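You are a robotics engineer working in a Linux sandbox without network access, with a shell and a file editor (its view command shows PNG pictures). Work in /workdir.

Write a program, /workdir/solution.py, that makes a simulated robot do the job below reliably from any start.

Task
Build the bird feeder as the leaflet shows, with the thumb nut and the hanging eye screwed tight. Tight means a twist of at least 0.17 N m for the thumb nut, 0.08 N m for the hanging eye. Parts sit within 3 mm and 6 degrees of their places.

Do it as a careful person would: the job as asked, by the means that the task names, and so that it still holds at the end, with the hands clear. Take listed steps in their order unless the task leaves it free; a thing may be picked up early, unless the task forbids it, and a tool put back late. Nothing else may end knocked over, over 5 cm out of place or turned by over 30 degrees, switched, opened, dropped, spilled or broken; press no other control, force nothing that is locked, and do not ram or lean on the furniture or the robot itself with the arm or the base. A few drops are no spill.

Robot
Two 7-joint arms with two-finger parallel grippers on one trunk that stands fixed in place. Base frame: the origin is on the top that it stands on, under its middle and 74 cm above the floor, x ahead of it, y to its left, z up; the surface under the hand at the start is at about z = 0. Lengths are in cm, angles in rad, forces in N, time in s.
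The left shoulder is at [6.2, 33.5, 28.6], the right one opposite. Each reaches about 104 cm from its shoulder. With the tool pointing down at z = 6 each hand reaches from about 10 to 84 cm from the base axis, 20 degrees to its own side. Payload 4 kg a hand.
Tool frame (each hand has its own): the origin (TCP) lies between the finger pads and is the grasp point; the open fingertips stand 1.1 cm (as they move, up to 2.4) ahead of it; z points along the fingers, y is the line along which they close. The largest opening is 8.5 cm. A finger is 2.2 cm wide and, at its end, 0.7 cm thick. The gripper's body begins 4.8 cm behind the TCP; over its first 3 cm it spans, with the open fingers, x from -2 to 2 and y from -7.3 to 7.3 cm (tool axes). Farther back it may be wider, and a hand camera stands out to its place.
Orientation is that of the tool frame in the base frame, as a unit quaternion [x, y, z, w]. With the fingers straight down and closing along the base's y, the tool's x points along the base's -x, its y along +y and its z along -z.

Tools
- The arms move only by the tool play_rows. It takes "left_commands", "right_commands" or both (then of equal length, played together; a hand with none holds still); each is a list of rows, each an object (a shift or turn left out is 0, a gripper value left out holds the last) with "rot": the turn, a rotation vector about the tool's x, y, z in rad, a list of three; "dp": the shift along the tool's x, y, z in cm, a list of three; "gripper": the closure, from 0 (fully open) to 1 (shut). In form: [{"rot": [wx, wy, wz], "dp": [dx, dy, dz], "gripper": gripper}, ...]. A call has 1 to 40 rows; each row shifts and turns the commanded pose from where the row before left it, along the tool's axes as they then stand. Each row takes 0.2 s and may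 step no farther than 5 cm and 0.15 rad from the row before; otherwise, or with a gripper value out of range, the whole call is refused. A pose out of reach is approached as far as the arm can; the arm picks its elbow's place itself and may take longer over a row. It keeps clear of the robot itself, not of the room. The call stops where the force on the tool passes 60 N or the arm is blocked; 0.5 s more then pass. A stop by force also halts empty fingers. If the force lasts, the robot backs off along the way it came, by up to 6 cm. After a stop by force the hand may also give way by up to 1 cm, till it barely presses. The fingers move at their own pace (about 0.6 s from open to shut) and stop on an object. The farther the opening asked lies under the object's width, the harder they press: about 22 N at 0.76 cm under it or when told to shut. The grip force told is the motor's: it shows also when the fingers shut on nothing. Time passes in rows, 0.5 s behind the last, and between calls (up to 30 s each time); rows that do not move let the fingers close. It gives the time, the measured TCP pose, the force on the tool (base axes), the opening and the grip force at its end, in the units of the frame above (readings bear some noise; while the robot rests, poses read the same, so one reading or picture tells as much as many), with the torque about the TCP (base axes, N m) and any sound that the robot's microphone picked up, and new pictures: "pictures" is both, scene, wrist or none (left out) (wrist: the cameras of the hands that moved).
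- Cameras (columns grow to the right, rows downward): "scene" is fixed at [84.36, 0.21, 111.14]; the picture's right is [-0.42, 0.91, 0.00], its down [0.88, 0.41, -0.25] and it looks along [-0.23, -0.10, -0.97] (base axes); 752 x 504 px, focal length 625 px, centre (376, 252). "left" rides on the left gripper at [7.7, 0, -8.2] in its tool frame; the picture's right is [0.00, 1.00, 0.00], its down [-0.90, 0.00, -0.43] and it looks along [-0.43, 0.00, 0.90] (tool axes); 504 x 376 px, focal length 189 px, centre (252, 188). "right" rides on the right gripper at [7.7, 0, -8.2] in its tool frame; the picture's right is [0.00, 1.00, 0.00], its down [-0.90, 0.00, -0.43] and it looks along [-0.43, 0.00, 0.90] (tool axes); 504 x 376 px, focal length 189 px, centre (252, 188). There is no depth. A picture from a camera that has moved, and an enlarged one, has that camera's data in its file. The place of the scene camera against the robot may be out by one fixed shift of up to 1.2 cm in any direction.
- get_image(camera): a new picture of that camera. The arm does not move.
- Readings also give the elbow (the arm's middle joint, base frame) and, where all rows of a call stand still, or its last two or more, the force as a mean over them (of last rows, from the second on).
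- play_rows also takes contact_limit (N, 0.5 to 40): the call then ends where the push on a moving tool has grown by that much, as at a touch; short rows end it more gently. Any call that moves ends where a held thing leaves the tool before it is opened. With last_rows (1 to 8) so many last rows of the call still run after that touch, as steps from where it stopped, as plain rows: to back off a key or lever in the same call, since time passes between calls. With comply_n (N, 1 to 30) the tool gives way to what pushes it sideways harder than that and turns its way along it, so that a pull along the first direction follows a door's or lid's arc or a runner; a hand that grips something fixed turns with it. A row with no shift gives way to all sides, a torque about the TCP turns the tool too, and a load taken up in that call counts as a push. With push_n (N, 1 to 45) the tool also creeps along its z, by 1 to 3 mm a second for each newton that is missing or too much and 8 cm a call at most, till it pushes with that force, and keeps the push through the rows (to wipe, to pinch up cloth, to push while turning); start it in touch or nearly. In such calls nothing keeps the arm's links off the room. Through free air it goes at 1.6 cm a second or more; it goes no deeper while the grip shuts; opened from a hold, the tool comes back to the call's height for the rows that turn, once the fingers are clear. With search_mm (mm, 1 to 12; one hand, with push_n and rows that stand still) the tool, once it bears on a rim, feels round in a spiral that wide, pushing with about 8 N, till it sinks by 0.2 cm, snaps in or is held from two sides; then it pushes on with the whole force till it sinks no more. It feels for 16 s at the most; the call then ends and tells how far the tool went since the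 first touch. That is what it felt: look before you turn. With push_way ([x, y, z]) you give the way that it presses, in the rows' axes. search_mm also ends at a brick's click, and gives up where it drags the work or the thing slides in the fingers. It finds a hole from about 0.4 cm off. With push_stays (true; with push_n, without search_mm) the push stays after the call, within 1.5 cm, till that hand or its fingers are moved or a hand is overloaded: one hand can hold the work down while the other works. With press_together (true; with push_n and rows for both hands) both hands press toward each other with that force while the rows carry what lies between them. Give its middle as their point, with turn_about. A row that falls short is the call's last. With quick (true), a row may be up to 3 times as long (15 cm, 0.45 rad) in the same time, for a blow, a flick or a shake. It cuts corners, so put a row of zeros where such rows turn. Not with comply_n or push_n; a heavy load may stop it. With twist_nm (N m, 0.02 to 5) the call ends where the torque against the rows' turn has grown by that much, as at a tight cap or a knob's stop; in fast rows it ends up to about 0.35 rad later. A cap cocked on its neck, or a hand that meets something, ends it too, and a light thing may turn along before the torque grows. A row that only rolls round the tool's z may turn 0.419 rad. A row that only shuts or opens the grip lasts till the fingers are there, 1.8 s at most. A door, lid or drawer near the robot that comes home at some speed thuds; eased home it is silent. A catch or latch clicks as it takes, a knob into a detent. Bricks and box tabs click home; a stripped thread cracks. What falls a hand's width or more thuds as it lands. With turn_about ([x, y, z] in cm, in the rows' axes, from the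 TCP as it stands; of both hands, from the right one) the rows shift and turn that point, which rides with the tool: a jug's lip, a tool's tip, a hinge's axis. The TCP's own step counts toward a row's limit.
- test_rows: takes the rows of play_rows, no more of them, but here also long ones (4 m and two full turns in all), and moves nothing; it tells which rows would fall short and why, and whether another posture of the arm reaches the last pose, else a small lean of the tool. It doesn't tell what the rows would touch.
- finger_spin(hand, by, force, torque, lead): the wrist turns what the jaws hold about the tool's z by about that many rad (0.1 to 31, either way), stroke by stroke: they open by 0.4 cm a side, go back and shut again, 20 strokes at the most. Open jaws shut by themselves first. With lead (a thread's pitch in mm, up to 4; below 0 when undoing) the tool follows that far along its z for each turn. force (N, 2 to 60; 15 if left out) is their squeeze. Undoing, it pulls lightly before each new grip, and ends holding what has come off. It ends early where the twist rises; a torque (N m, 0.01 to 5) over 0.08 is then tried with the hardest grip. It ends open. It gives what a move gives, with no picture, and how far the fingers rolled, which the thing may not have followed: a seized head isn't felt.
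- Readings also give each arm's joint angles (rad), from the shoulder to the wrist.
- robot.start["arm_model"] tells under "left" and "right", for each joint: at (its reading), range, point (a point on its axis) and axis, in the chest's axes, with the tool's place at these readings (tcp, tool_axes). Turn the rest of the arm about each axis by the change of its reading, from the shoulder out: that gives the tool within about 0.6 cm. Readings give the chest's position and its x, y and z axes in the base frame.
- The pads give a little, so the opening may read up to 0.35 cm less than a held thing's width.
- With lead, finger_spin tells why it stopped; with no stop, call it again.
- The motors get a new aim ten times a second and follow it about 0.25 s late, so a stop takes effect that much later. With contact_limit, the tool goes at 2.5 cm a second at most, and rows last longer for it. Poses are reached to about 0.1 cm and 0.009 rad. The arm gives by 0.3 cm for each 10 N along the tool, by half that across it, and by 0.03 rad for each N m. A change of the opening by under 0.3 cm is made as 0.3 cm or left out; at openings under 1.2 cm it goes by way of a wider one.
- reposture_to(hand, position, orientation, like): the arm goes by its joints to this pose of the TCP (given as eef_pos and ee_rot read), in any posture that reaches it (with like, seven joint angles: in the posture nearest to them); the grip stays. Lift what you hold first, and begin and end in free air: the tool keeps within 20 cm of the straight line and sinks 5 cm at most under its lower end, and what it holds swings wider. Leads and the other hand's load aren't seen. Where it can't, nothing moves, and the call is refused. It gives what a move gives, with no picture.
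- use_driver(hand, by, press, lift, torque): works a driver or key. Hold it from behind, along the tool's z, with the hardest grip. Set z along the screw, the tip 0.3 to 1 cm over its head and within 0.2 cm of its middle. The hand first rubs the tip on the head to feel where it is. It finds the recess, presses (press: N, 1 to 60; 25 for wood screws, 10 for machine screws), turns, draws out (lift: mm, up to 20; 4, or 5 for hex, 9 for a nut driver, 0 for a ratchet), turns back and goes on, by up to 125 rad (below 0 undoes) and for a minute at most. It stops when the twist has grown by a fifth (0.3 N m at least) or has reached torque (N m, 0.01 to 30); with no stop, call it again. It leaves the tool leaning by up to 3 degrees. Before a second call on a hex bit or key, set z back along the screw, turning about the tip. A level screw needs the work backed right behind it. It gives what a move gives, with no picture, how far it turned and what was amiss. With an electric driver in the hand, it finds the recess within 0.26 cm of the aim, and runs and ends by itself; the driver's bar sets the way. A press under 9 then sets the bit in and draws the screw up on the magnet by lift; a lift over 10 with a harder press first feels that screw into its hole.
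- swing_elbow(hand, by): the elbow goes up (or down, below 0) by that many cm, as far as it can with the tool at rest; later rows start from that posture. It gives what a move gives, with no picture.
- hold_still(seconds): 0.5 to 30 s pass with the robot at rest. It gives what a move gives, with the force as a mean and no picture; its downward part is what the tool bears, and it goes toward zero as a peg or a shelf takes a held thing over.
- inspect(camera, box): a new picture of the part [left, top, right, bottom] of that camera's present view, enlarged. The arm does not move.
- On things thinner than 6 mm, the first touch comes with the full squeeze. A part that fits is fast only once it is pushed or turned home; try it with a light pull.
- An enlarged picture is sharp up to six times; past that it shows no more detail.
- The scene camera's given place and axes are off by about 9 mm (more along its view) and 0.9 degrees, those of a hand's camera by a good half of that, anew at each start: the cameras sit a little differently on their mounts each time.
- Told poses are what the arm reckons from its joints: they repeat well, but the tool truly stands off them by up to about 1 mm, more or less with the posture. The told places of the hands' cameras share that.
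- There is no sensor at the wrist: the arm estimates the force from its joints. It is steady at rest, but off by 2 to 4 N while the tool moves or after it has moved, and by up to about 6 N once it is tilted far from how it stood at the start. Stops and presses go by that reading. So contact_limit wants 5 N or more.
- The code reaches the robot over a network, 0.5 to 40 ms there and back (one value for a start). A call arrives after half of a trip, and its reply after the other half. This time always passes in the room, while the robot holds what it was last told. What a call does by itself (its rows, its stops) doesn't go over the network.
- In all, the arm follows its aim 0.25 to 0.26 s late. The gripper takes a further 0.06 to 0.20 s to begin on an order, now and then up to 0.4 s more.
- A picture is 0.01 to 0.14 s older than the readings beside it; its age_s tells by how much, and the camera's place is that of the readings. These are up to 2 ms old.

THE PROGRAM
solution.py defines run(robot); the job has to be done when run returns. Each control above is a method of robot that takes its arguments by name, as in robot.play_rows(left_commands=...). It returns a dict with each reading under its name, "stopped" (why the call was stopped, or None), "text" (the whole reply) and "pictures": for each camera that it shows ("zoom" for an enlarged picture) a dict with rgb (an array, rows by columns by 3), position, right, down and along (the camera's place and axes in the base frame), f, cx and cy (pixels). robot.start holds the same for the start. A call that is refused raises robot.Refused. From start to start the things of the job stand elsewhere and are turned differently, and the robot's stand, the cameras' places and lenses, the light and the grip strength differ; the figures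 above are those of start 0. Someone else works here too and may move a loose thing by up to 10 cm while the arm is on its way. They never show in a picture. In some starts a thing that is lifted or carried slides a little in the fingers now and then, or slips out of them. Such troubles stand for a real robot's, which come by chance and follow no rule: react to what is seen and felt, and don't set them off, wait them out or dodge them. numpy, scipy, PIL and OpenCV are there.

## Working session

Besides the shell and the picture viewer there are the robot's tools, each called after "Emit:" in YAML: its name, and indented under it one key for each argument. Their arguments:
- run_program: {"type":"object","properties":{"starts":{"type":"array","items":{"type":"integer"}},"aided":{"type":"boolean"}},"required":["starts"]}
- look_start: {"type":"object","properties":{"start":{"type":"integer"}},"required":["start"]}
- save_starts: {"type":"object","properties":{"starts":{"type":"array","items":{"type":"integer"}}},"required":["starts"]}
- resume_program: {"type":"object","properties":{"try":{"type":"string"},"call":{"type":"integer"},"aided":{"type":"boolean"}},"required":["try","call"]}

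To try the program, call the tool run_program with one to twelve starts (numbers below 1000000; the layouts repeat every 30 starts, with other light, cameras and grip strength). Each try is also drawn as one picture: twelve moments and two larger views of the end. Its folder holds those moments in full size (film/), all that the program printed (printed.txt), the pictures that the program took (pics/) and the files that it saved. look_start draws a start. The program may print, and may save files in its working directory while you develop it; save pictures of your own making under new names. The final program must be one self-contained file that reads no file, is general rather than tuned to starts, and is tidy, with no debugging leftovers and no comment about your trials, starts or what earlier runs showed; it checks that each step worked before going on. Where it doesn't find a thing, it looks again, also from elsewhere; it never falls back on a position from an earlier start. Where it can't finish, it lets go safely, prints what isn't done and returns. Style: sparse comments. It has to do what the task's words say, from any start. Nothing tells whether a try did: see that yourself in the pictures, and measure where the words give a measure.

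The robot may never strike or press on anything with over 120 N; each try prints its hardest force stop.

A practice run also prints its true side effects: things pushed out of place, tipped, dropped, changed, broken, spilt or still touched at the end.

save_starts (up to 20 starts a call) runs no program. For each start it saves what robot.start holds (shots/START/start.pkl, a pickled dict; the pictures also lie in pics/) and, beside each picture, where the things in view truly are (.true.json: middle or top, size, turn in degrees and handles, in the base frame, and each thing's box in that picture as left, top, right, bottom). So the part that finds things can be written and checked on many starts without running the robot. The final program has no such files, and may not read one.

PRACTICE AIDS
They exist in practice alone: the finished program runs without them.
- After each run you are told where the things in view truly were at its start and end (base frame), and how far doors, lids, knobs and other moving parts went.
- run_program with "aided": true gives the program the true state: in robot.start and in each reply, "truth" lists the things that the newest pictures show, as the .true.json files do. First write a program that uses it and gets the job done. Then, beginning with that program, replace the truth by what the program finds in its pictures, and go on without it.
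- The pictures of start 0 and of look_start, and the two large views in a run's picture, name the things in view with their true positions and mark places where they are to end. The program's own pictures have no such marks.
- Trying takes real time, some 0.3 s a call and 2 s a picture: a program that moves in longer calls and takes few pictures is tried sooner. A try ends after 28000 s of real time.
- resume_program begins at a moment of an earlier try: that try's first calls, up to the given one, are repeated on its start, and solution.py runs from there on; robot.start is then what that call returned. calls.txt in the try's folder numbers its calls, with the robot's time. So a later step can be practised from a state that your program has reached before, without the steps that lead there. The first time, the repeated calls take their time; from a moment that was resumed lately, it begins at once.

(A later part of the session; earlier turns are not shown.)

```bash
cd /workdir && cat dev/h_plan.py dev/m_main.py
```

```text
# ---------------------------------------------------------------- choosing grips

RISE = 7.0


@dataclass(eq=False)
class Grip:
    """A way to hold a thing: the tool's pose in the thing's frame."""
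    tool: Pose
    width: float
    cost: float
    final: bool


def grips(height, width, depth, leans, final=(), spins=(0,), across=0.0, cost=0.0):
    """Grips that pinch a thing's axis at a height, that deep between the fingertips; leans and spins in degrees."""
    found = []
    for rank, lean in enumerate(leans):
        for spin in spins:
            R = tool_axes(spin * DEG, lean * DEG)
            tool = Pose(height * UP - R @ vec(across, 0, fingertip(width) - depth), R)
            found.append(Grip(tool, width, cost + 0.25 * rank, lean in final))
    return found


GRIPS = {
    "perch": grips(4.0, 5.0, 1.2, (22, 32, 14, 42, 0, -20, -40), (22, 32, 14, 42), (90,))
    + grips(4.0, 1.2, 0.9, (0, 25, -25, 45, -45), cost=1.0)
    + grips(4.0, 5.0, 0.38, (41, 33), (41, 33), (90,), across=-0.75, cost=1.0)
    + grips(4.0, 5.0, 0.38, (-46, -54), spins=(90,), across=0.75, cost=1.0)
    + grips(4.0, 5.0, 0.45, (-86, 86), spins=(90,), cost=1.0)
    + grips(2.1, 1.38, 0.33, (-86, 86), spins=(90,), cost=2.0),
    "cone": grips(2.9, 1.8, 0.9, (36, 43, 0, 20, -20, -40), (36, 43))
    + grips(0.6, 4.1, 0.6, (-85, 85, -115, 115, -150, 150, 180), cost=1.0),
    "ring": grips(3.35, 5.9, 1.1, (36, 41), (36, 41), (0, 15, 30, 45, 60, 75))
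    + grips(2.0, 5.9, 1.1, (0, 20, -20, -40, 55, -55, 90, -90), cost=1.0),
    "tube": grips(3.8, 5.0, 1.3, (36, 43, 0, 20, -20, -40), (36, 43)) + grips(3.0, 5.0, 1.1, (55, -55, 90, -90), cost=1.0),
    "roof": grips(3.8, 2.36, 1.0, (0,), (0,)) + grips(4.2, 2.36, 0.85, (15, -15, 30, -30), (15, -15), cost=0.5)
    + grips(4.35, 2.36, 0.7, (42, -42), cost=1.5),
    "nut": grips(1.0, 2.5, 0.7, (0,), (0,)) + grips(1.4, 2.5, 0.65, (20, -20, 40, -40), cost=0.5)
    + grips(1.1, 2.5, 0.55, (-58, 58, -90, 90), cost=1.0) + grips(0.55, 2.5, 0.3, (-142, 142), cost=1.0)
    + grips(0.9, 2.5, 0.5, (180,), cost=1.0),
    "eye": grips(2.56, 0.56, 0.9, (0,), (0,)) + grips(2.9, 0.56, 0.8, (25, -25, 45, -45), cost=0.5)
    + grips(2.56, 2.7, 0.38, (-68, -71), spins=(90,), across=0.72)
    + grips(2.56, 2.7, 0.38, (42,), spins=(90,), across=-0.72, cost=0.5)
    + grips(0.5, 2.0, 0.8, (108, 88, 128, -108), spins=(90,), cost=0.5),
}
# A part that is let go with so much tilt, in degrees, drops flat on its foot.
TIPS = {"cone": (20, 33), "ring": (20,), "tube": (12,), "nut": (20,)}


def symmetries(kind, lying=False):
    """The turns of a thing that leave it the same."""
    count = 2 if kind in ("perch", "eye") else 4 if lying or kind == "ring" else 24
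    ends = [Pose()] + [Pose(2 * BOUNDS[kind][0], rot_x(PI))] * (kind in ("ring", "tube") and lying)
    return [end @ Pose(R=rot_z(2 * PI * k / count)) for end in ends for k in range(count)]


def rest_of(thing):
    """Which of its rests a thing is in; the upright one is 0."""
    return int(np.abs(np.array(RESTS[thing.kind]) * DEG - thing.pose.tilt).argmin())


@functools.cache
def layings(kind, grip):
    """The best rest in which a thing can be left from a grip, and its poses as it is let go."""
    pads, rest = hand_solids(grip.width)
    skin = np.vstack([solid.skin(3.0) for solid in pads + rest])
    for rank, tilt in enumerate(RESTS[kind]):
        for tip in (0,) + TIPS.get(kind, ()) * (rank == 0):
            poses = [resting(kind, tilt + tip, 0) @ Pose(R=rot_z(k * PI / 2)) for k in range(4 if tilt + tip else 1)]
            tools = [(pose, pose @ grip.tool) for pose in poses[::1 if kind in ROUND else 2]]
            poses = [pose for pose, tool in tools if tool.R[2, 2] < (-0.5 if kind in TIPS else -0.3)
                     and abs(tool.R[2, 1]) < 0.1 and (tool @ skin)[:, 2].min() > 0.07]
            if poses:
                return rank, poses
    return len(RESTS[kind]), []


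def settled(kind, pose):
    """How a thing lies once it has been let go."""
    return Pose(pose.p * vec(1, 1, 0)) if kind in TIPS and 0.05 < pose.tilt < 0.7 else pose


@dataclass
class Visit:
    """A way down to where a thing is taken or left. place: the thing's pose there."""
    arm: Arm
    thing: Thing
    legs: list
    place: Pose
    cost: float
    grip: Grip = None
    seat: Seat = None
    aside: bool = False

    @property
    def tool(self):
        return self.legs[1].pose


def ease(arm, tool):
    """A rough cost of a pose for an arm; infinite where it is plainly out of reach."""
    line = tool.p - arm.chain.wrist * tool.R[:, 2] - arm.chain.shoulder
    span = norm(line)
    if tool.R[2, 2] > -0.3 or abs(tool.R[2, 1]) > 0.3 or not 26 < span < arm.chain.upper + arm.chain.fore - 0.8:
        return math.inf
    return ((span - 52) / 20) ** 2 + 0.1 * abs(wrap(tool.yaw - arm.pose.yaw)) + 2 * max(0, unit(line) @ tool.R[:, 2] - 0.2)


def good_visits(visits, enough):
    """The first few visits that can be made, the likeliest first."""
    for visit in sorted((v for v in visits if v.cost < math.inf), key=lambda v: v.cost):
        arm, legs = visit.arm, visit.legs
        if any(other is arm and tool.apart(visit.tool) < 5 for other, tool in arm.rig.barred):
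            continue
        if enough and arm.tool_clear([visit.tool], legs[1]) and len(arm.chain.postures(visit.tool)[0]):
            costs = arm.postures_for(legs)[1]
            if len(costs) and arm.way_clear(legs[0].pose, legs):
                visit.cost += costs.min() + (0 if arm.tool_clear([visit.tool], replace(legs[1], room=1.0)) else 0.6)
                enough -= 1
                yield visit


def best_visit(visits, enough):
    return min(good_visits(visits, enough), key=lambda visit: visit.cost, default=None)


def on_rod(rig, place):
    return norm((place.p - rig.base.pose.p)[:2]) < 2


def visit_to_take(arm, thing, grip, enough=3):
    rise = max(RISE, ROD_TOP + 2 - thing.pose.p[2]) if on_rod(arm.rig, thing.pose) else RISE
    visits = []
    for symmetry in symmetries(thing.kind, thing.pose.tilt > 0.5):
        tool = thing.pose @ symmetry @ grip.tool
        for margin, extra in ((1.0, 0.0), (0.5, 1.0)):
            gap = min(grip.width + 2 * margin, OPEN)
            legs = [Leg(tool.shifted(rise * UP), gap, 1.0), Leg(tool, gap, 0.3, spare=(thing,), table=0.06),
                    Leg(tool, grip.width, 0.1, spare=(thing,), table=0.06)]
            visits.append(Visit(arm, thing, legs, thing.pose, grip.cost + extra + ease(arm, tool), grip))
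    return best_visit(visits, enough)


def visit_to_seat(arm, thing, hold, width, seats, enough=3):
    base, visits = arm.rig.base, []
    for seat in seats:
        for symmetry in symmetries("nut" if seat.kind == "eye" else seat.kind):
            place = base.pose @ seat.pose @ symmetry
            tool = place @ hold.inverse()
            rise = RISE if seat.kind == "perch" else ROD_TOP + RISE - place.p[2]
            legs = [Leg(tool.shifted(rise * UP), width, 1.0, hold @ SKINS[seat.kind], (thing,)),
                    Leg(tool, width + 1.0, 0.2, spare=(thing,)),
                    Leg(tool @ Pose((0, 0, -6)), width + 1.0, 0.2, spare=(thing,))]
            if seat.kind in SCREWED:
                legs[2:] = [Leg(tool @ Pose(R=rot_z(roll)), 4.0, 0.2, spare=(thing,)) for roll in (PI / 2, PI, PI + 0.3)]
            visits.append(Visit(arm, thing, legs, place, (ease(arm, tool) + ease(arm, legs[0].pose)) / 2, seat=seat))
    return best_visit(visits, enough)


def visits_to_lay(arm, thing, hold, width, places):
    for place in places:
        tool = place @ hold.inverse()
        legs = [Leg(tool.shifted(RISE * UP), width, 1.0, hold @ SKINS[thing.kind], (thing,)),
                Leg(tool, min(width + 2.0, OPEN), 1.0, spare=(thing,), table=-0.15)]
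        yield Visit(arm, thing, legs, place, ease(arm, tool))


def table_points(rig, margin, step):
    """A grid over the part of the table where things have been seen."""
    hull = cv2.convexHull(np.array(rig.ground or [(25, -40), (25, 40), (65, 40), (65, -40)], np.float32))
    grid = itertools.product(np.arange(-30, 100, step), np.arange(-90, 90, step))
    return np.array([(x, y, 1.5) for x, y in grid if cv2.pointPolygonTest(hull, (x, y), True) > -margin]).reshape(-1, 3)


def free_spots(rig, thing):
    """Open places on the table, with the room round each."""
    spots = table_points(rig, -1.5, 3.0)
    room = np.min([other.distance(spots, 20) - other.doubt for other in rig.things if other is not thing], 0)
    room -= np.linalg.norm(SKINS[thing.kind][:, :2], axis=1).max()
    return [(spot * vec(1, 1, 0), min(r, 9.0)) for spot, r in zip(spots, room) if r > 2.5]


def scattered(spots, count):
    """The first few spots that lie well apart."""
    chosen = []
    for spot, _ in spots:
        if len(chosen) < count and all(norm(spot - other) > 7 for other in chosen):
            chosen.append(spot)
    return chosen


def places_at(kind, grip, spot):
    return [Pose(spot, rot_z(yaw)) @ pose for yaw in np.arange(18) * PI / 9 for pose in layings(kind, grip)[1]]


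def takings(rig, thing, below):
    """Visits to take a thing in such grips as can leave it in a rest below the given one."""
    grips = [grip for grip in GRIPS[thing.kind] if layings(thing.kind, grip)[0] < below]
    return filter(None, (visit_to_take(arm, thing, grip, 1) for arm in rig.workers() for grip in grips))


class Planner:
    """Finds which hand takes which thing for a step, and where the thing is set down between."""

    def __init__(self, rig, seats):
        self.rig, self.seats, self.kind = rig, seats, seats[0].kind
        self.endings = {}

    def ending(self, arm, grip, thing):
        """The cost of seating the thing from a grip, or None."""
        if (arm, grip) not in self.endings:
            visit = grip.final and visit_to_seat(arm, thing, grip.tool.inverse(), grip.width, self.seats, 2)
            self.endings[arm, grip] = visit.cost if visit else None
        return self.endings[arm, grip]

    def direct(self, thing, enough=3):
        """Takings from which the thing goes straight to its seat."""
        found = []
        for arm in self.rig.workers():
            fitting = (grip for grip in GRIPS[self.kind] if self.ending(arm, grip, thing) is not None)
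            visits = filter(None, (visit_to_take(arm, thing, grip, enough) for grip in fitting))
            for visit in itertools.islice(visits, enough):
                visit.cost += self.endings[arm, visit.grip]
                found.append(visit)
        return found

    def relay(self, arm, thing, hold, grip):
        """A visit that sets a thing down where it is a step nearer to its seat."""
        finishers = [a for a in self.rig.workers() if any(self.ending(a, g, thing) is not None for g in GRIPS[self.kind])]

        def remoteness(spot, a):
            return ((norm((spot - a.chain.shoulder)[:2]) - 47) / 16) ** 2

        spots = sorted(free_spots(self.rig, thing) if finishers else [],
                       key=lambda s: remoteness(s[0], arm) + min(remoteness(s[0], a) for a in finishers) - s[1] / 2.5)
        for spot in scattered(spots, 10):
            for visit in good_visits(visits_to_lay(arm, thing, hold, grip.width, places_at(self.kind, grip, spot)), 6):
                with self.rig.supposing(thing, settled(self.kind, visit.place)):
                    if self.direct(thing, 1) or self.onward(thing, rest_of(thing)):
                        return visit
        return None

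    def onward(self, thing, below):
        """A taking from which the thing can be set down a step nearer to its seat."""
        visits = sorted(takings(self.rig, thing, below), key=lambda v: self.cost(v) + 10 * layings(self.kind, v.grip)[0])
        return next((v for v in visits[:8 if below > rest_of(thing) else 2]
                     if self.relay(v.arm, thing, v.grip.tool.inverse(), v.grip)), None)

    def cost(self, visit):
        return visit.cost + (visit.arm is not self.rig.active)

    def clearing(self, thing):
        """A visit to take away a part that stands in the way of another."""
        others = [other for other in self.rig.loose() if other.kind not in FIXTURES and 0 < norm(other.centre - thing.centre) < 16]
        for other in sorted(others, key=lambda other: norm(other.centre - thing.centre)):
            visit = min(takings(self.rig, other, rest_of(other) + 1), key=self.cost, default=None)
            if visit:
                return replace(visit, aside=True)
        return None

    def choose(self, things):
        """The best visit to take one of the things, the most awkward first, or else what is in their way."""
        for caution in (1.0, 0.4):
            with self.rig.supposing():
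                self.rig.caution, self.endings = caution, {}
                visits = [min(found, key=self.cost) for found in map(self.direct, things) if found]
                if visits:
                    return max(visits, key=lambda visit: visit.cost - 2 * (visit.arm is not self.rig.active))
                ways = (lambda thing: self.onward(thing, rest_of(thing) + 1),) + (self.clearing,) * (caution < 1)
                visit = next(filter(None, (way(thing) for way in ways for thing in things)), None)
                if visit:
                    return visit
        self.rig.barred.clear()
        raise Failed(f"no way to take the {self.kind} is free")
# ---------------------------------------------------------------- the job

def get_ready(rig):
    """Clears the view, sets the cameras right by the base, and finds everything."""
    for arm in rig.arms.values():
        arm.go([Pose(vec(*arm.pose.p[:2], max(HIGH, arm.pose.p[2])), arm.pose.R)], strict=False)
    for arm in rig.arms.values():
        arm.park()
    survey(rig, ("base", "leaflet"))
    for arm in 2 * sorted(rig.arms.values(), key=lambda arm: abs(norm((rig.base.centre - arm.chain.shoulder)[:2]) - 45)):
        for thing in rig.of_kind("base") + rig.of_kind("holder") + rig.of_kind("roof"):
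            if not arm.camera.calibrated:
                with contextlib.suppress(Failed):
                    use(arm)
                    arm.camera.calibrate(thing)
        if arm.camera.calibrated and not rig.scene.calibrated:
            arm.park()
            rig.scene.calibrate(rig.base)
            rig.forget(rig.of_kind("leaflet")[0])
            rig.scene.search(rig.scene.view())
            if "leaflet" in rig.missing():
                survey(rig, ("leaflet",))
    if not rig.workers():
        raise Failed("neither hand gets a good look at the base")


def set_aside(arm):
    """Stands the held thing on any free spot near by."""
    thing = arm.held
    for spot, _ in sorted(free_spots(arm.rig, thing), key=lambda s: norm(s[0] - arm.pose.p) / 8 - s[1])[:40:4]:
        visit = best_visit(visits_to_lay(arm, thing, arm.hold, arm.grip.width, places_at(thing, arm.grip, spot)), 2)
        if visit:
            return lay(visit)
    raise Failed(f"there is no room to set the {thing.kind} down")


def advance(rig, seats):
    """Does the next thing towards filling one of the seats."""
    arm = next((arm for arm in rig.arms.values() if arm.held), None)
    if arm is None or "base" in rig.missing():
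        survey(rig)
    planner = Planner(rig, seats)
    if arm is None:
        visit = planner.choose([thing for thing in rig.loose() if thing.kind == planner.kind])
        LOG('TAKE', visit.thing.kind, visit.arm.name, visit.thing.centre.round(), rig.state['time'])
        return take(visit)
    visit = arm.grip.final and arm.setbacks < 2 and visit_to_seat(arm, arm.held, arm.hold, arm.grip.width, seats)
    if visit:
        seat_part(visit)
        return seats.remove(visit.seat)
    visit = planner.relay(arm, arm.held, arm.hold, arm.grip)
    LOG('LAY', visit and visit.place.p.round())
    return lay(visit) if visit else set_aside(arm)


def persist(work, done, setbacks):
    """Repeats some work till it is done, through so many setbacks."""
    for _ in range(4 * setbacks):
        if done():
            return
        try:
            work()
        except Failed as trouble:
            print(f"Setback: {trouble}.")
            setbacks -= 1
            if not setbacks:
                raise
    raise Failed("the work makes no headway")


def clear_away(rig):
    """Sets down what is held and takes the hands away."""
    for arm in sorted(rig.arms.values(), key=lambda arm: arm is not rig.active):
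        with contextlib.suppress(Failed):
            persist(lambda: set_aside(arm), lambda: arm.held is None, 3)
        with contextlib.suppress(Failed):
            arm.park()


def run(robot):
    rig, steps = Rig(robot), [list(seats) for seats in STEPS]
    try:
        persist(lambda: get_ready(rig), lambda: rig.scene.calibrated, 3)
        for seats in steps:
            persist(lambda: advance(rig, seats), lambda: not seats, 8 + 2 * len(seats))
        print("The feeder is built.")
    except (Failed, robot.Refused) as trouble:
        print(f"Stopped: {trouble}. Not done:", ", ".join(seat.kind for seats in steps for seat in seats))
    clear_away(rig)
```

```bash
cd /workdir && cat dev/k_work.py
```

```text
# ---------------------------------------------------------------- keeping track

class Moved(Failed):
    """A thing is not where the plan had it."""


def use(arm):
    """Gives one arm the table to itself."""
    arm.other.park()
    arm.rig.active = arm


def hover(arm, point, turned):
    """Brings the hand's camera high over a point, or as near as the arm gets."""
    use(arm)
    out = (point - arm.chain.shoulder) * vec(1, 1, 0)
    for (least, most, height), more in itertools.product(((0, 70, HIGH - 8), (28, 55, HIGH)), (0, 0.8, -0.8, 1.6, -1.6, PI)):
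        yaw = bearing(out) + turned + more
        place = vec(*arm.chain.shoulder[:2], height) + np.clip(norm(out), least, most) * unit(out) - 5 * heading(yaw)
        with contextlib.suppress(Blocked):
            arm.travel([arm.leg(Pose(place, tool_axes(yaw)), 2.5)])
            return True
    return False


def survey(rig, kinds=tuple(COUNTS)):
    """Finds what is missing: by the scene camera, then with the arms out of its way, then with the hands."""
    views = []

    def complete(camera):
        views.append(camera.view())
        camera.review(views[-1], rig.loose())
        camera.search(views[-1], kinds)
        return not set(kinds) & set(rig.missing())

    def lookouts():
        """Where things were last, then what no picture has shown, then all over the table."""
        for kind in set(kinds) & set(rig.missing()) & set(rig.lost):
            yield from ((rig.lost[kind].p, turned) for turned in (0, 2.2))
        for turned in (0, PI):
            points = table_points(rig, 12 if len(rig.ground) > 5 else 40, 4.0)
            points = points[np.min([thing.distance(points, 2) for thing in rig.things], 0) > 1]
            for _ in range(6):
                for view in views:
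                    points = points[~(view.shows(points, 12) & view.unhidden(points, rig.things) & (view.f > 3 * view.frame.local(points)[:, 2]))]
                if len(points):
                    near = np.linalg.norm(points[:, None] - points, axis=2) < 14
                    pull = near.sum(1) / (10 + np.min([np.linalg.norm(points - thing.centre, axis=1) for thing in rig.things], 0))
                    yield points[pull.argmax()], turned
                    points = points[~near[pull.argmax()]]
            views.clear()

    if complete(rig.scene) or (any([arm.park() for arm in rig.arms.values()]) and complete(rig.scene)):
        return
    for point, turned in lookouts():
        arms = sorted(rig.arms.values(), key=lambda arm: abs(norm((point - arm.chain.shoulder)[:2]) - 35) + 12 * (arm is not rig.active))
        if any(hover(arm, point, turned) for arm in arms) and complete(rig.active.camera):
            return
    raise Failed("not found: " + ", ".join(kind for kind in rig.missing() if kind in kinds))


def check_surroundings(visit):
    """Looks whether anything has been moved while the arm was on its way."""
    arm, rig = visit.arm, visit.arm.rig
    near = [thing for thing in rig.loose() if thing.distance(visit.tool.p[None], 30)[0] < 25 and thing is not visit.thing]
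    for camera in (arm.camera, rig.scene) if near else ():
        camera.review(camera.view(), near)
        if any(thing not in rig.things for thing in near):
            raise Moved("something has been moved")


# ---------------------------------------------------------------- handling

@contextlib.contextmanager
def visiting(visit):
    """Goes to the top of a visit; after trouble below, comes straight back up."""
    arm = visit.arm
    use(arm)
    try:
        arm.travel(visit.legs)
    except Blocked:
        arm.rig.barred.append((arm, visit.tool))
        raise
    try:
        yield arm
    except Failed:
        rise = visit.legs[0].pose.p[2] - arm.pose.p[2]
        if rise > 0.5:
            with contextlib.suppress(Failed):
                arm.go([arm.pose.shifted(rise * UP)], step=1.0)
        raise


def measure_hold(arm):
    """Looks how the thing sits in the fingers."""
    fit = arm.camera.fit_held()
    hold = arm.pose.inverse() @ fit.pose
    LOG('hold', round(fit.support, 2), np.round(hold.p - arm.hold.p, 2), np.round(rotvec_of(hold.R @ arm.hold.R.T) / DEG, 1), arm.gap)
    if fit.support < 0.4 or abs(arm.gap - arm.grip.width) > 0.45:
        arm.setbacks += 2
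        raise Failed(f"the {arm.held.kind} does not sit right in the fingers")
    arm.hold, arm.held.pose = hold, fit.pose


def sight_loose(arm, thing, doubt):
    """Looks at a thing that is about to be taken and puts its pose right."""
    view = arm.camera.close_up(thing.kind, thing.pose, 0.4 + 2 * doubt)
    fit = arm.camera.fit_standing(thing, doubt, [view])
    LOG('loose', thing.kind, round(fit.support, 2), np.round(fit.pose.p - thing.pose.p, 2))
    if fit.support < 0.42:
        arm.rig.forget(thing)
        raise Moved(f"the {thing.kind} is not where it was")
    pose = standing(thing, fit.pose)
    if thing.kind == "ring" and thing.level:
        yaw, clear = port_yaw(view, Thing("ring", fit.pose))
        LOG('port', round(yaw / DEG, 1), round(clear, 2))
        pose = pose @ Pose(R=rot_z(yaw if clear > 0.3 else 0))
    thing.pose, thing.doubt = pose, 0.0


def take(visit):
    thing, tool = visit.thing, visit.place.inverse() @ visit.tool
    with visiting(visit) as arm:
        arm.set_gap(visit.legs[0].gap)
        check_surroundings(visit)
        sight_loose(arm, thing, 0.25 + thing.doubt)
        down = replace(visit.legs[1], pose=thing.pose @ tool, room=0.2)
        above = down.pose.shifted(visit.legs[0].pose.p - visit.tool.p)
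        if thing.pose.apart(visit.place, 6) > 1.5 or not arm.way_clear(above, [down]):
            raise Moved(f"the {thing.kind} stands otherwise than planned")
        arm.go([above, down.pose.shifted(UP * 5)])
        arm.go([down.pose], contact_limit=10)
        sight_loose(arm, thing, 0.12)
        if down.pose.apart(thing.pose @ tool, 3) > 0.5:
            raise Moved(f"the {thing.kind} has shifted")
        arm.set_gap(0)
        if abs(arm.gap - visit.grip.width) > 0.45:
            LOG('gap', arm.gap)
            arm.set_gap(down.gap)
            thing.doubt = 0.3
            raise Failed(f"the fingers did not shut on the {thing.kind} as planned")
        hold = arm.pose.inverse() @ thing.pose
        arm.held, arm.grip, arm.setbacks = thing, visit.grip, 0
        arm.hold = hold.shifted(vec(0, tool.inverse().p[1] - hold.p[1], 0))
        fit = arm.camera.fit_standing(thing, 0.1)
        if fit.support > 0.5:
            arm.hold = arm.pose.inverse() @ fit.pose
        LOG('closed', arm.gap, round(fit.support, 2), np.round(arm.hold.p - hold.p, 2))
        arm.go([above], step=1.5)
        measure_hold(arm)


def let_go(arm, gap):
    arm.held.pose = arm.pose @ arm.hold
    arm.held = None
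    arm.set_gap(arm.gap + 0.3)
    arm.set_gap(gap)


def lay(visit):
    """Sets the held thing down on the table; feels its way from higher up if it is unsure of the hold."""
    thing, sure = visit.thing, False
    with visiting(visit) as arm:
        check_surroundings(visit)
        with contextlib.suppress(Failed):
            measure_hold(arm)
            sure = True
        tool = visit.place @ arm.hold.inverse()
        arm.go([tool.shifted((0.8 if sure else 4) * UP)], step=2)
        arm.go([tool.shifted(-0.05 * UP)], step=0.2, strict=False, contact_limit=7)
        let_go(arm, visit.legs[1].gap)
        thing.pose, thing.doubt = visit.place, 0.2
        arm.go([tool.shifted(RISE * UP)], step=1.5)
        arm.camera.review(arm.camera.view(), [thing])


def lower(arm, place, step=0.2, limit=7):
    """Lowers the held thing towards a place till it bears; tells how much of the way is left."""
    arm.go([place.shifted(-0.15 * UP) @ arm.hold.inverse()], step=step, strict=False, contact_limit=limit)
    LOG('lower', np.round((arm.pose @ arm.hold).p - place.p, 2), np.round(arm.reading('force'), 1))
    return (arm.pose @ arm.hold).p[2] - place.p[2]


def enter(arm, place):
    """Sinks the held thing into a place; where it bears on the rim, tries again a little to either side."""
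    across = unit(arm.pose.R[:, 0] * vec(1, 1, 0))
    for k, side in [(0, 0), (1, 0), (-1, 0), (2, 0), (-2, 0), (0, 1), (0, -1), (3, 0), (-3, 0)]:
        aim = place.shifted(0.1 * (k * across + side * np.cross(UP, across)))
        if k or side:
            arm.go([arm.aim.shifted(0.4 * UP)])
            arm.go_exactly(aim.shifted((left + 0.3) * UP) @ arm.hold.inverse())
        lower(arm, aim)
        measure_hold(arm)
        left = (arm.pose @ arm.hold).p[2] - place.p[2]
        if left < 0.25:
            return
    raise Failed(f"the {arm.held.kind} does not go in")


def line_up(visit):
    """Brings the held thing just over its socket or the rod's tip; gives its place as this arm sees it."""
    arm, base, seat = visit.arm, visit.arm.rig.base, visit.seat
    mouth = seat.pose.p + seat.depth * UP if seat.kind == "perch" else ROD_TOP * UP
    relative = base.pose.inverse() @ visit.place
    around = base.pose @ (mouth + np.array([[1, 1, 0.5], [-1, -1, -1.5], [1, -1, 0], [-1, 1, 0]]))

    def sight_base():
        fit = fit_shape(views, "base", base.pose, [0.2, 0.2, 0.08, 0.002, 0.002, 0.012], others=arm.camera.beside(base),
                        centre=base.pose @ mouth)
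        LOG('base', round(fit.support, 2), np.round(fit.pose @ mouth - base.pose @ mouth, 3), round(wrap(fit.pose.yaw - base.pose.yaw) / DEG, 1))
        if fit.support < 0.4:
            arm.rig.forget(base)
            raise Moved("the base is not where it was")
        return Pose(fit.pose @ mouth - rot_z(fit.pose.yaw) @ mouth, rot_z(fit.pose.yaw))

    def over(height):
        return (seen @ relative).shifted((mouth[2] - relative.p[2] + height) * UP) @ arm.hold.inverse()

    if seat.kind == "roof":
        arm.go([arm.aim @ Pose((-8, 0, 0))], rest=2)
    views = [arm.camera.view(base.pose @ DISH), arm.camera.view(around)]
    seen = sight_base()
    if seat.kind == "roof":
        arm.go([over(RISE)])
    arm.go([over(2.5)], rest=2)
    measure_hold(arm)
    if seat.kind != "roof":
        views.append(arm.camera.view(around))
        seen = sight_base()
    arm.rig.move(base, standing(base, seen))
    arm.go_exactly(over(0.4))
    return seen @ relative


def run_down(arm, place, gap, strokes):
    """Screws the held thing down by half turns; tells whether it came to a firm stop."""
    top, width = arm.aim.shifted(-0.1 * UP), arm.gap
    depth = max(0.0, (top @ arm.hold).p[2] - place.p[2])

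    def at(stroke, angle):
        return top.turned(-angle * UP, place.p).shifted(-min(0.05 * stroke, depth) * UP)

    for stroke in range(strokes):
        if stroke:
            arm.set_gap(gap)
            arm.go([at(stroke, PI / 2), at(stroke, 0)] if angle > PI / 2 else [at(stroke, 0)], swing=0.4, rest=1)
            arm.set_gap(0)
        angle = 0.0
        while angle < PI - 0.05:
            ahead = [at(stroke + a / PI, a) for a in (PI / 2, PI) if a > angle + 0.05]
            free = arm.go(ahead, swing=0.27, strict=False, twist_nm=0.3)
            angle = PI if free else wrap(top.yaw - arm.pose.yaw - PI / 2) + PI / 2
            LOG('stroke', stroke, free, round(angle, 2), np.round(arm.pose.p - top.p, 2), arm.gap, forces(arm))
            if not free and arm.held.kind == "nut":
                return True
            for _ in range(0 if free else 5):
                if arm.gap < width + 0.07:
                    angle += 0.06
                    arm.go([at(stroke + angle / PI, angle)], rest=2, strict=False)
                    LOG('on', arm.gap, forces(arm))
            if arm.gap > width + 0.07 and arm.held.kind == "eye":
                arm.go([at(stroke + angle / PI, angle - 0.1)], strict=False)
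                return True
    return False


def screw(arm, place):
    """Screws the nut or the eye tight; the flat eye prises the fingers apart when it is."""
    thing = arm.held
    if thing.kind == "nut":
        enter(arm, Pose(vec(*place.p[:2], ROD_TOP - 1.5), place.R))
        lower(arm, place)
        run_down(arm, place, 3.5, 12)
        arm.held = None
        for _ in range(4):
            stopped = arm.rig.call("finger_spin", hand=arm.name, by=12.6, lead=1.0, torque=0.3)["stopped"] or ""
            if "torque asked" in stopped or "too hard" in stopped:
                return
    else:
        enter(arm, Pose(vec(*place.p[:2], ROD_TOP - 0.37), place.R))
        tight = run_down(arm, place, 3.6, 16)
        let_go(arm, 3.6)
        if tight:
            return
    thing.pose = place
    raise Failed(f"the {thing.kind} does not come tight")


def seat_part(visit):
    thing, seat = visit.thing, visit.seat
    with visiting(visit) as arm:
        arm.setbacks += 1
        place = line_up(visit)
        if seat.kind in SCREWED:
            screw(arm, place)
            place = Pose(place.p, (arm.pose @ arm.hold).R)
            arm.set_gap(4.0)
        else:
            if seat.kind in ("cone", "roof"):
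                enter(arm, Pose(vec(*place.p[:2], ROD_TOP - 1.5), place.R))
            if seat.kind != "perch" and lower(arm, place.shifted((seat.depth + 0.8) * UP), 0.5, 10) > 0.3:
                raise Failed(f"the {thing.kind} catches on the way down")
            enter(arm, place)
            let_go(arm, visit.legs[1].gap)
        arm.go([arm.pose @ Pose((0, 0, -6))], step=2)
        thing.pose = place
        fit = arm.camera.fit_standing(thing, 0.15, sink=0.3, lean=0.03)
        LOG('after', round(fit.support, 2), np.round(fit.pose.p - place.p, 2), round(fit.pose.tilt / DEG, 1), 't', arm.rig.state['time'])
        if fit.support < 0.3 or norm(fit.pose.p - place.p) > 0.35 or fit.pose.tilt > 5 * DEG:
            thing.pose = fit.pose
            raise Failed(f"the {thing.kind} does not sit in its place")
        thing.fitted = True
```

```bash
cd /workdir && cat dev/f_see.py dev/f_spot.py
```

```text
# ---------------------------------------------------------------- fitting shapes to pictures

def grown(mask, pixels):
    return cv2.dilate(mask, cv2.getStructuringElement(cv2.MORPH_ELLIPSE, (2 * pixels + 1,) * 2))


class View:
    """A picture with its camera; error corrects the camera's told place, white is the table's colour in it."""

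    def __init__(self, picture, error=None, white=(190, 180, 165), hand=None, balls=()):
        self.rgb = np.asarray(picture["rgb"])
        axes = np.column_stack([picture["right"], picture["down"], picture["along"]])
        self.told = Pose(picture["position"], Rotation.from_matrix(axes).as_matrix())
        self.frame = self.told @ (error or Pose())
        self.f, self.middle = float(picture["f"]), vec(picture["cx"], picture["cy"]) - 0.5
        self.size = vec(*self.rgb.shape[1::-1])
        self.white, self.hand, self.balls, self.tints = np.array(white, np.float32), hand, balls, {}
        self.smooth = cv2.GaussianBlur(self.rgb.astype(np.float32), (0, 0), 0.8)

    def tint(self, name):
        """How well each pixel has a colour, from 0 to 1."""
        if name not in self.tints:
            r, g, b = np.moveaxis(np.log((self.smooth + 4) / (self.white + 4)), 2, 0)
            hue, reach, least = TINTS[name]
            off = np.abs(wrap(np.arctan2(b - g, r - g) / DEG - hue, 360))
            fitting = np.clip(2.5 - 2 * off / reach, 0, 1) * np.clip(np.hypot(r - g, b - g) / least - 0.5, 0, 1)
            self.tints[name] = fitting.astype(np.float32)
        return self.tints[name]

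    def project(self, points):
        c = self.frame.local(points)
        return self.f * c[..., :2] / np.maximum(c[..., 2:], 1e-3) + self.middle

    def rays(self, pixels):
        flat = (np.asarray(pixels, float) - self.middle) / self.f
        return np.concatenate([flat, np.ones_like(flat[..., :1])], -1) @ self.frame.R.T

    def on_level(self, pixels, z):
        rays = self.rays(pixels)
        return self.frame.p + rays * (z - self.frame.p[2]) / np.minimum(rays[..., 2:], -1e-3)

    def scale(self, point):
        """Pixels to the centimetre at a point."""
        return self.f / max(self.frame.local(point)[2], 1.0)

    def shows(self, points, border=2):
        pixels = self.project(points)
        return (pixels > border).all(-1) & (pixels < self.size - 1 - border).all(-1) & (self.frame.local(points)[..., 2] > 1)

    def sample(self, image, pixels):
        pixels = np.asarray(pixels, np.float32)
        return cv2.remap(image, pixels[..., 0], pixels[..., 1], cv2.INTER_LINEAR, borderMode=cv2.BORDER_REPLICATE)

    def unhidden(self, points, things):
        """Which points have a free line to the camera."""
        to_eye = self.frame.p - points
        length = np.linalg.norm(to_eye, axis=1)
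        free, gone = np.ones(len(points), bool), np.full(len(points), 0.08)
        for centre, radius in self.balls:
            share = np.clip(((centre - points) * to_eye).sum(1) / length ** 2, 0, 1)
            free &= np.linalg.norm(points + share[:, None] * to_eye - centre, axis=1) > radius
        if self.hand and length.max(initial=0) > 18:
            free &= (length < 18) | (self.sample(self.hand_mask, self.project(points)[None])[0] == 0)
        live = np.flatnonzero(free)
        things = [thing for thing in things if thing.kind != "tube"]
        while len(live):
            here = points[live] + to_eye[live] * (gone[live] / length[live])[:, None]
            within = 1.5 + gone[live].min() / 4
            distance = np.min([np.full(len(live), within)] + [thing.distance(here, within) for thing in things], 0)
            if self.hand:
                distance = np.minimum(distance, distance_to(self.hand[1], self.hand[0].local(here), within + 0.1) - 0.06)
            free[live[distance < -0.015]] = False
            gone[live] += np.maximum(distance, 0.07 + 0.05 * gone[live])
            live = live[free[live] & (gone[live] < length[live] - 2)]
        return free

    def patch(self, centre, radius, scale):
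        """The view turned straight at a point, with so many pixels to the centimetre there."""
        along, size = unit(centre - self.frame.p), 2 * round(radius * scale) + 1
        right = unit(np.cross(self.frame.R[:, 1], along))
        patch = View({"rgb": np.zeros((size, size, 3), np.uint8), "position": self.frame.p, "right": right,
                      "down": np.cross(along, right), "along": along, "f": scale * norm(centre - self.frame.p),
                      "cx": size / 2, "cy": size / 2}, None, self.white, self.hand, self.balls)
        points = self.frame.p + 100 * patch.rays(np.dstack(np.meshgrid(np.arange(size), np.arange(size))))
        source = cv2.GaussianBlur(self.rgb.astype(np.float32), (0, 0), max(0.5, 0.7 * self.scale(centre) / scale))
        patch.smooth = np.where(self.shows(points, 0)[..., None], self.sample(source, self.project(points)), self.white)
        patch.rgb = patch.smooth.astype(np.uint8)
        return patch

    def silhouette(self, facets):
        mask = np.zeros(self.rgb.shape[:2], np.uint8)
        corners = self.project(facets[(self.frame.local(facets)[..., 2] > 1).all(1)])
        for quad in np.rint(8 * corners[(corners.max(1) > 0).all(1) & (corners.min(1) < self.size).all(1)]).astype(np.int32):
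            cv2.fillConvexPoly(mask, quad, 1, shift=3)
        return mask

    def hand_mask(self):
        facets = np.vstack([self.hand[0] @ solid.facets() for solid in self.hand[1]])
        return grown(self.silhouette(facets), min(math.ceil(0.012 * self.f), 15))

    def covered(self, things, margin):
        """The pixels that known things or the robot take up."""
        mask = self.silhouette(np.vstack([thing.pose @ FACETS[thing.kind] for thing in things] + [np.zeros((0, 4, 3))]))
        if self.hand:
            mask |= self.hand_mask
        for centre, radius in self.balls:
            if self.frame.local(centre)[2] > radius:
                cv2.circle(mask, np.rint(self.project(centre)).astype(int), round(radius * self.scale(centre)), 1, -1)
        return grown(mask, margin) > 0

    def edge_profiles(self, pixels, normals, reach, kind, painted):
        """The slope of colour along each outward normal, from -reach to reach, and how like the thing's edge it is."""
        steps = np.arange(-reach - 0.5, reach + 1)[None, :, None] * normals[:, None]
        along = normals[:, None, ::-1] * vec(1, -1)
        colours = sum(self.sample(self.smooth, pixels[:, None] + steps + k * along) for k in (-2.0, 0.0, 2.0)) / 3
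        slope = np.linalg.norm(np.diff(colours, axis=1), axis=2)
        clear = slope / (slope + 0.3 * np.sqrt(20 + colours.mean(2)[:, 1:] + colours.mean(2)[:, :-1]))
        if kind not in ("tube", "eye"):
            tint = self.sample(self.tint(TINT_OF[kind]), pixels[:, None] + steps[:, 1:] - 3 * normals[:, None])
            clear *= 1 - 0.65 * painted[:, None] * (1 - tint)
        return slope, clear


def seen_edges(view, thing, others, count):
    """Edge points of a thing that a view shows, in the thing's frame, their directions, and which are painted."""
    eye, spacing = thing.pose.local(view.frame.p), max(4 / view.scale(thing.centre), 0.06)
    found = [solid.edges(eye, spacing) for solid in SOLIDS[thing.kind]]
    points, ways, outs = (np.concatenate(part) for part in zip(*found))
    painted = np.repeat([solid.painted for solid in SOLIDS[thing.kind]], [len(edges[0]) for edges in found])
    ways *= np.where((np.cross(ways, points - eye) * outs).sum(1, keepdims=True) < 0, -1, 1)
    keep = np.flatnonzero(view.shows(thing.pose @ points, 4))
    keep = keep[np.linspace(0, len(keep) - 1, min(len(keep), 2 * count)).astype(int)]
    keep = keep[view.unhidden(thing.pose @ points[keep], [thing] + others)]
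    return points[keep], ways[keep], painted[keep]


def edge_motion(view, points, ways, centre):
    """Pixels and normals of edge points, and their motion across the edge with a shift and a turn about centre."""
    pixels = view.project(points)
    along = unit(view.project(points + 0.01 * ways) - pixels)
    normals = along[:, ::-1] * vec(1, -1)
    c = view.frame.local(points)
    slope = view.f / c[:, 2:] * np.column_stack([normals, -(normals * c[:, :2]).sum(1) / c[:, 2]]) @ view.frame.R.T
    return pixels, normals, np.hstack([slope, np.cross(points - centre, slope)])


def strongest_edges(view, pixels, normals, width, kind, painted):
    """The offset of the likeliest edge from each pixel, and how clear it is (0 to 1)."""
    reach = math.ceil(2.5 * width) + 1
    slope, clear = view.edge_profiles(pixels, normals, reach, kind, painted)
    offsets = np.arange(-reach + 1, reach)
    left, middle, right = slope[:, :-2], slope[:, 1:-1], slope[:, 2:]
    clear = clear[:, 1:-1] * (middle >= left) * (middle > right)
    best = np.argmax(clear ** 2 * np.exp(-0.5 * (offsets / width) ** 2), 1)
    rows = np.arange(len(best))
    a, b, c = left[rows, best], middle[rows, best], right[rows, best]
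    return offsets[best] + np.clip(0.5 * (a - c) / np.minimum(a - 2 * b + c, -1e-6), -0.5, 0.5), clear[rows, best]


@dataclass
class Fit:
    pose: Pose
    support: float = 0.0
    count: int = 0
    centre: np.ndarray = None
    information: np.ndarray = field(default_factory=lambda: np.zeros((6, 6)))


def fit_shape(views, kind, pose, spread, axes=np.eye(3), others=(), centre=None, search=True, count=350):
    """Fits a thing to the edges in pictures. spread: its doubt in shift and turn along axes, about centre."""
    centre = pose @ BOUNDS[kind][0] if centre is None else centre
    basis = np.kron(np.eye(2), axes) * spread
    others = [thing for thing in others if thing.kind != "trunk"]
    x = np.zeros(6)

    def posed(x):
        twist = basis @ x
        return pose.turned(twist[3:], centre).shifted(twist[:3])

    def in_views(x, edges):
        now, pivot = posed(x), centre + (basis @ x)[:3]
        for view, (points, ways, painted) in zip(views, edges):
            if len(points):
                pixels, normals, motion = edge_motion(view, now @ points, ways @ now.R.T, pivot)
                yield view, pixels, normals, painted, motion @ basis

    random = np.random.default_rng(0)
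    for size in (1.0, 0.3) if search else ():
        edges = [seen_edges(view, Thing(kind, posed(x)), others, count // 2) for view in views]
        profiles = []
        for view, pixels, normals, painted, motion in in_views(x, edges):
            typical = np.median(np.linalg.norm(motion, axis=1)) * size
            reach = int(np.clip(3.5 * typical, 5, 120))
            clear = view.edge_profiles(pixels, normals, reach, kind, painted)[1]
            profiles.append((clear.astype(np.float32), motion, reach, typical))
        if not profiles:
            return Fit(pose)
        mean, scatter = np.zeros(6), np.eye(6) * size ** 2
        for blur in (0.14, 0.1, 0.07, 0.04):
            trials = np.vstack([mean, random.multivariate_normal(mean, scatter * 1.5, 1500)])
            score = -0.002 * ((x + trials) ** 2).sum(1)
            for clear, motion, reach, typical in profiles:
                soft = cv2.dilate(clear, np.ones((1, 1 + 2 * int(blur * typical)), np.uint8))
                soft = cv2.GaussianBlur(soft, (0, 1), max(0.6, blur * typical / 2))
                index = np.clip(np.rint(trials @ motion.T).astype(int) + reach, 0, 2 * reach)
                score += soft[np.arange(len(soft)), index].sum(1) / sum(len(p[0]) for p in profiles)
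            elite = trials[np.argsort(-score)[:25]]
            mean, scatter = elite[:3].mean(0), np.cov(elite.T) + np.eye(6) * (blur * size / 3) ** 2
        x = x + mean
    for width, fresh in ((4, True), (2.5, False), (1.5, True), (1.2, False)):
        if fresh:
            edges = [seen_edges(view, Thing(kind, posed(x)), others, count) for view in views]
        found = []
        for view, pixels, normals, painted, motion in in_views(x, edges):
            coarse = max(1.0, view.scale(centre) * (0.055 if kind == "nut" else 0.028))
            offsets, clear = strongest_edges(view, pixels, normals, width * coarse, kind, painted)
            found.append((offsets / coarse, clear, motion / coarse))
        if not found:
            return Fit(pose)
        offsets, clear, motion = (np.concatenate(part) for part in zip(*found))
        step = np.zeros(6)
        for _ in range(6):
            weight = 0.3 * clear ** 2 / (1 + ((offsets - motion @ step) / (0.6 * width)) ** 2) ** 2
            normal = motion.T @ (motion * weight[:, None])
            step = np.linalg.solve(normal + np.eye(6), motion.T @ (weight * offsets) - x)
        x = x + step
    support = np.mean(np.clip(clear / 0.55, 0, 1) ** 2 * (np.abs(offsets - motion @ step) < 1.3))
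    back = np.linalg.inv(basis)
    return Fit(posed(x), float(support), len(offsets), centre + (basis @ x)[:3], back.T @ normal @ back)


def lens_error_from(sightings, pose):
    """The camera's offset on its mount that makes the fits of one fixed thing agree. sightings: (told camera, fit)."""
    arm_noise = np.diag([0.04] * 3 + [0.0008] * 3) ** 2
    terms = []
    for told, used, fit in sightings:
        lever = np.eye(6)
        lever[:3, 3:] = np.cross(fit.centre - told.p, np.eye(3))
        doubt = np.linalg.inv(fit.information + 1e-6 * np.eye(6)) + lever @ arm_noise @ lever.T
        terms.append((told, used.inverse(), fit, np.linalg.inv(np.linalg.cholesky(doubt))))

    def unpack(x):
        return Pose(x[:3], turn(x[3:6])), Pose(pose.p + x[6:9], turn(x[9:]) @ pose.R)

    def misfit(x):
        error, true = unpack(x)
        out = [x[:3] / 0.5, x[3:6] / 0.012, [true.p[2] / 0.1], true.R[:2, 2] / 0.002]
        for told, back, fit, weights in terms:
            moved = told @ error @ back
            seen = moved @ fit.pose
            pivot = fit.pose.local(fit.centre)
            out.append(weights @ np.concatenate([seen @ pivot - true @ pivot, rotvec_of(seen.R @ true.R.T)]))
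        return np.concatenate(out)

    result = least_squares(misfit, np.zeros(12), loss="soft_l1", f_scale=2.0, x_scale=([0.1] * 3 + [0.002] * 3) * 2)
    return *unpack(result.x), float(np.sqrt(np.mean(result.fun ** 2)))


# ---------------------------------------------------------------- spotting things

# Green, orange and blank spots on the leaflet: across from its middle, and up its face.
LEAFLET_SPOTS = (
    [(-15, 20.7), (-5, 20.3), (2.6, 19.8), (7.6, 19.8), (12.6, 19.8), (17.6, 19.8), (15, 23.1), (-17, 10.8), (-13.4, 10.8),
     (-5.1, 14.8), (4.8, 10.6), (15, 10.8), (5, 2.3), (12.1, 4.4), (18.1, 4.4)],
    [(15, 15), (5, 6.3), (13.8, 4.4), (16.4, 4.4), (15.1, 5.7), (15.1, 3.1)],
    [(x, t) for x in (-19, -10, 0, 10, 19) for t in (15, 24)] + [(x, t) for x in (-10, 0) for t in (2, 6, 11)] + [(-19, 5)])


def find_leaflet(view, known):
    """The leaflet's pose by the colours of its pictures, and how well they fit."""
    spots = [vec(0, -9.7, 0) + np.array(group) @ [(1, 0, 0), unit((0, 13.2, 26.5))] for group in LEAFLET_SPOTS]
    green, orange = view.tint("green"), view.tint("orange")
    blank = np.clip(5 * (view.smooth / view.white).min(2) - 2.5, 0, 1) * (1 - np.maximum(green, orange))
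    hidden, unknown = view.covered(known, 4), (0.2, 0.2, 0.7)
    maps = [np.where(hidden, value, image).astype(np.float32) for image, value in zip((green, orange, blank), unknown)]

    def scores(places, yaw):
        found = []
        for group, image, value in zip(spots, blurred, unknown):
            points = places[:, None] + group @ rot_z(yaw).T
            found.append(np.where(view.shows(points), view.sample(image, view.project(points)), value).mean(1))
        return (0.65 * found[0] + 0.35 * found[1]) * found[2]

    best = (0.0, vec(45, 0, 0), 0.0)
    for reach, step, swing, turns in ((90, 1.5, PI, 61), (3, 0.4, 0.15, 15), (0.6, 0.15, 0.03, 7)):
        _, place, middle = best
        grid = np.arange(-reach, reach + 0.01, step)
        places = place + np.stack(np.meshgrid(grid, grid, [0]), -1).reshape(-1, 3)
        places = places[(np.abs(places[:, 0] - 45) < 50) & view.shows(places + 10 * UP, -100)]
        blurred = [cv2.GaussianBlur(image, (0, 0), np.clip(0.5 * step * view.scale(place), 1, 5)) for image in maps]
        best = (0.0, place, middle)
        for yaw in middle + np.linspace(-swing, swing, turns):
            facing = places[(view.frame.p - places) @ (rot_z(yaw) @ vec(0, -2, 1)) > 0]
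            if len(facing):
                score = scores(facing, yaw)
                best = max(best, (score.max(), facing[score.argmax()], yaw), key=lambda entry: entry[0])
    return Pose(best[1], rot_z(best[2])), best[0]


def outlines(image, faint):
    """Edges as doubled angles, so that a slope counts alike either way."""
    dx, dy = (np.atleast_3d(cv2.Sobel(image, cv2.CV_32F, *order, scale=1 / 8)) for order in ((1, 0), (0, 1)))
    xx, yy, xy = (dx * dx).sum(2), (dy * dy).sum(2), (dx * dy).sum(2)
    return np.dstack([xx - yy, 2 * xy]) / (xx + yy + faint ** 2)[..., None]


def colour_of(view, tint):
    """Steel also shows as anything grey that is much darker or lighter than the table."""
    if tint != "steel":
        return view.tint(tint)
    ratio = np.log((view.smooth + 4) / (view.white + 4))
    light = ratio.mean(2) - np.log(cv2.medianBlur(view.rgb, 61).mean(2) + 4) + np.log(view.white.mean() + 4)
    stark = np.clip(np.maximum(light / 0.08, -light / 0.25) - 1, 0, 1) * np.clip(10 * (ratio[..., 2] - ratio[..., 0]) + 1, 0, 1)
    return np.maximum(view.tint(tint), stark) * (1 - view.tint("green"))


def resting(kind, tilt, yaw, floor=0.0):
    """The pose of a thing at rest with its middle over the origin."""
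    R = rot_z(yaw) @ rot_x(tilt * DEG)
    return Pose(vec(*-(R @ BOUNDS[kind][0])[:2], floor - (tilt and (SKINS[kind] @ R.T)[:, 2].min())), R)


@functools.cache
def rests(kind):
    poses = []
    for tilt in RESTS[kind]:
        upright = tilt % 180 == 0
        span = 1 if upright and kind in ROUND + ("base",) else 180 if upright or kind in ("ring", "tube") else 360
        poses += [resting(kind, tilt, yaw * DEG) for yaw in range(0, span, 5 if kind == "holder" else 10 if kind == "perch" else 15)]
    return poses


class Matcher:
    """Slides the silhouettes of things over the part of a picture round a point."""

    def __init__(self, view, kind, centre, reach, known):
        self.kind, self.centre = kind, centre
        size = np.linalg.norm(PAINTED[kind] - BOUNDS[kind][0], axis=2).max() + 1.5
        self.scale = 4 if size > 6 else 8
        self.patch = view.patch(centre, size + reach, self.scale)
        self.canvas = view.patch(centre, size, self.scale)
        covered, colour = self.patch.covered(known, 1), colour_of(self.patch, TINT_OF[kind])
        edges = outlines(self.patch.smooth, 0.02 * view.white.mean())
        for thing in known:
            if thing.kind in ON_TOP and thing.distance(centre[None], size + reach)[0] < size + reach:
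                lines = np.zeros(covered.shape, np.uint8)
                x, y = np.rint(self.patch.project(thing.pose @ seen_edges(self.patch, thing, [], 1000)[0])).astype(int).T
                lines[y, x] = 1
                edges[grown(lines, 2) > 0] = 0
        self.maps = np.dstack([np.where(covered, 0.3, colour), colour * ~covered, edges]).astype(np.float32)

    def scores(self, pose):
        inside = self.canvas.silhouette(pose @ PAINTED[self.kind])
        round_it = grown(inside, 4) - grown(inside, 1)
        edges = outlines(cv2.GaussianBlur(inside.astype(np.float32), (0, 0), 0.8), 1.0)
        pattern = np.dstack([inside / inside.sum(), -0.7 * round_it / round_it.sum(), edges / np.linalg.norm(edges, axis=2).sum()])
        return cv2.matchTemplate(self.maps, pattern.astype(np.float32), cv2.TM_CCORR) / 2

    def best(self, poses):
        """For each pose, its score and where it fits best; the best first."""
        found = []
        for pose in poses:
            middle = pose @ BOUNDS[self.kind][0]
            pose = pose.shifted(self.patch.on_level(self.patch.middle, middle[2]) - middle)
            scores = self.scores(pose)
            _, score, _, corner = cv2.minMaxLoc(scores)
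            there = self.patch.on_level(self.patch.middle + corner - (vec(*scores.shape) - 1) / 2, middle[2])
            found.append((score, pose.shifted(there - pose @ BOUNDS[self.kind][0])))
        return sorted(found, key=lambda entry: -entry[0])


def blobs(view, kind, known):
    """Patches of a thing's colour on the table that no known thing accounts for: their middles and half sizes."""
    mask = ((colour_of(view, TINT_OF[kind]) > 0.5) & ~view.covered(known, 2)).astype(np.uint8)
    mask = cv2.morphologyEx(cv2.morphologyEx(mask, cv2.MORPH_CLOSE, np.ones((3, 3))), cv2.MORPH_OPEN, np.ones((3, 3)))
    _, _, stats, middles = cv2.connectedComponentsWithStats(mask)
    least, most = {"base": (40, 600), "holder": (30, 400), "roof": (20, 300), "tube": (5, 200), "ring": (4, 200)}.get(kind, (1.2, 100))
    for (_, _, width, height, area), middle in zip(stats[1:], middles[1:]):
        point = view.on_level(middle, 1.5)
        scale = view.scale(point)
        if -25 < point[0] < 100 and abs(point[1]) < 95 and least < area / scale ** 2 < most and max(width, height) < 40 * scale:
            yield point, np.clip(max(width, height) / scale / 2, 1.5, 10)


def on_table(view, thing, known):
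    """Whether what shows round a thing is mostly bare table."""
    radius = np.linalg.norm(PAINTED[thing.kind] - BOUNDS[thing.kind][0], axis=2).max()
    patch = view.patch(thing.centre, radius + 3, 3)
    inside = patch.silhouette(thing.pose @ FACETS[thing.kind])
    round_it = (grown(inside, 7) > grown(inside, 2)) & ~patch.covered(known, 2)
    ratio = np.log((patch.smooth[round_it] + 4) / (view.white + 4))
    return round_it.sum() < 40 or np.mean((np.ptp(ratio, axis=1) < 0.09) & (ratio.mean(1) > -0.35)) > 0.55


def best_turn(view, thing):
    """The turn of the base at which its sockets show best."""
    points, ways, painted = seen_edges(view, thing, [], 600)

    def score(pose):
        pixels, normals, _ = edge_motion(view, pose @ points, ways @ pose.R.T, thing.centre)
        return view.edge_profiles(pixels, normals, 2, thing.kind, painted)[1].max(1)[on_sockets].mean()

    on_sockets = np.abs(np.hypot(*points[:, :2].T) - SOCKET_RADIUS) < 1
    poses = [thing.pose @ Pose(R=rot_z(angle * DEG)) for angle in range(-45, 45, 2)]
    return max(poses, key=score) if on_sockets.any() else thing.pose
```

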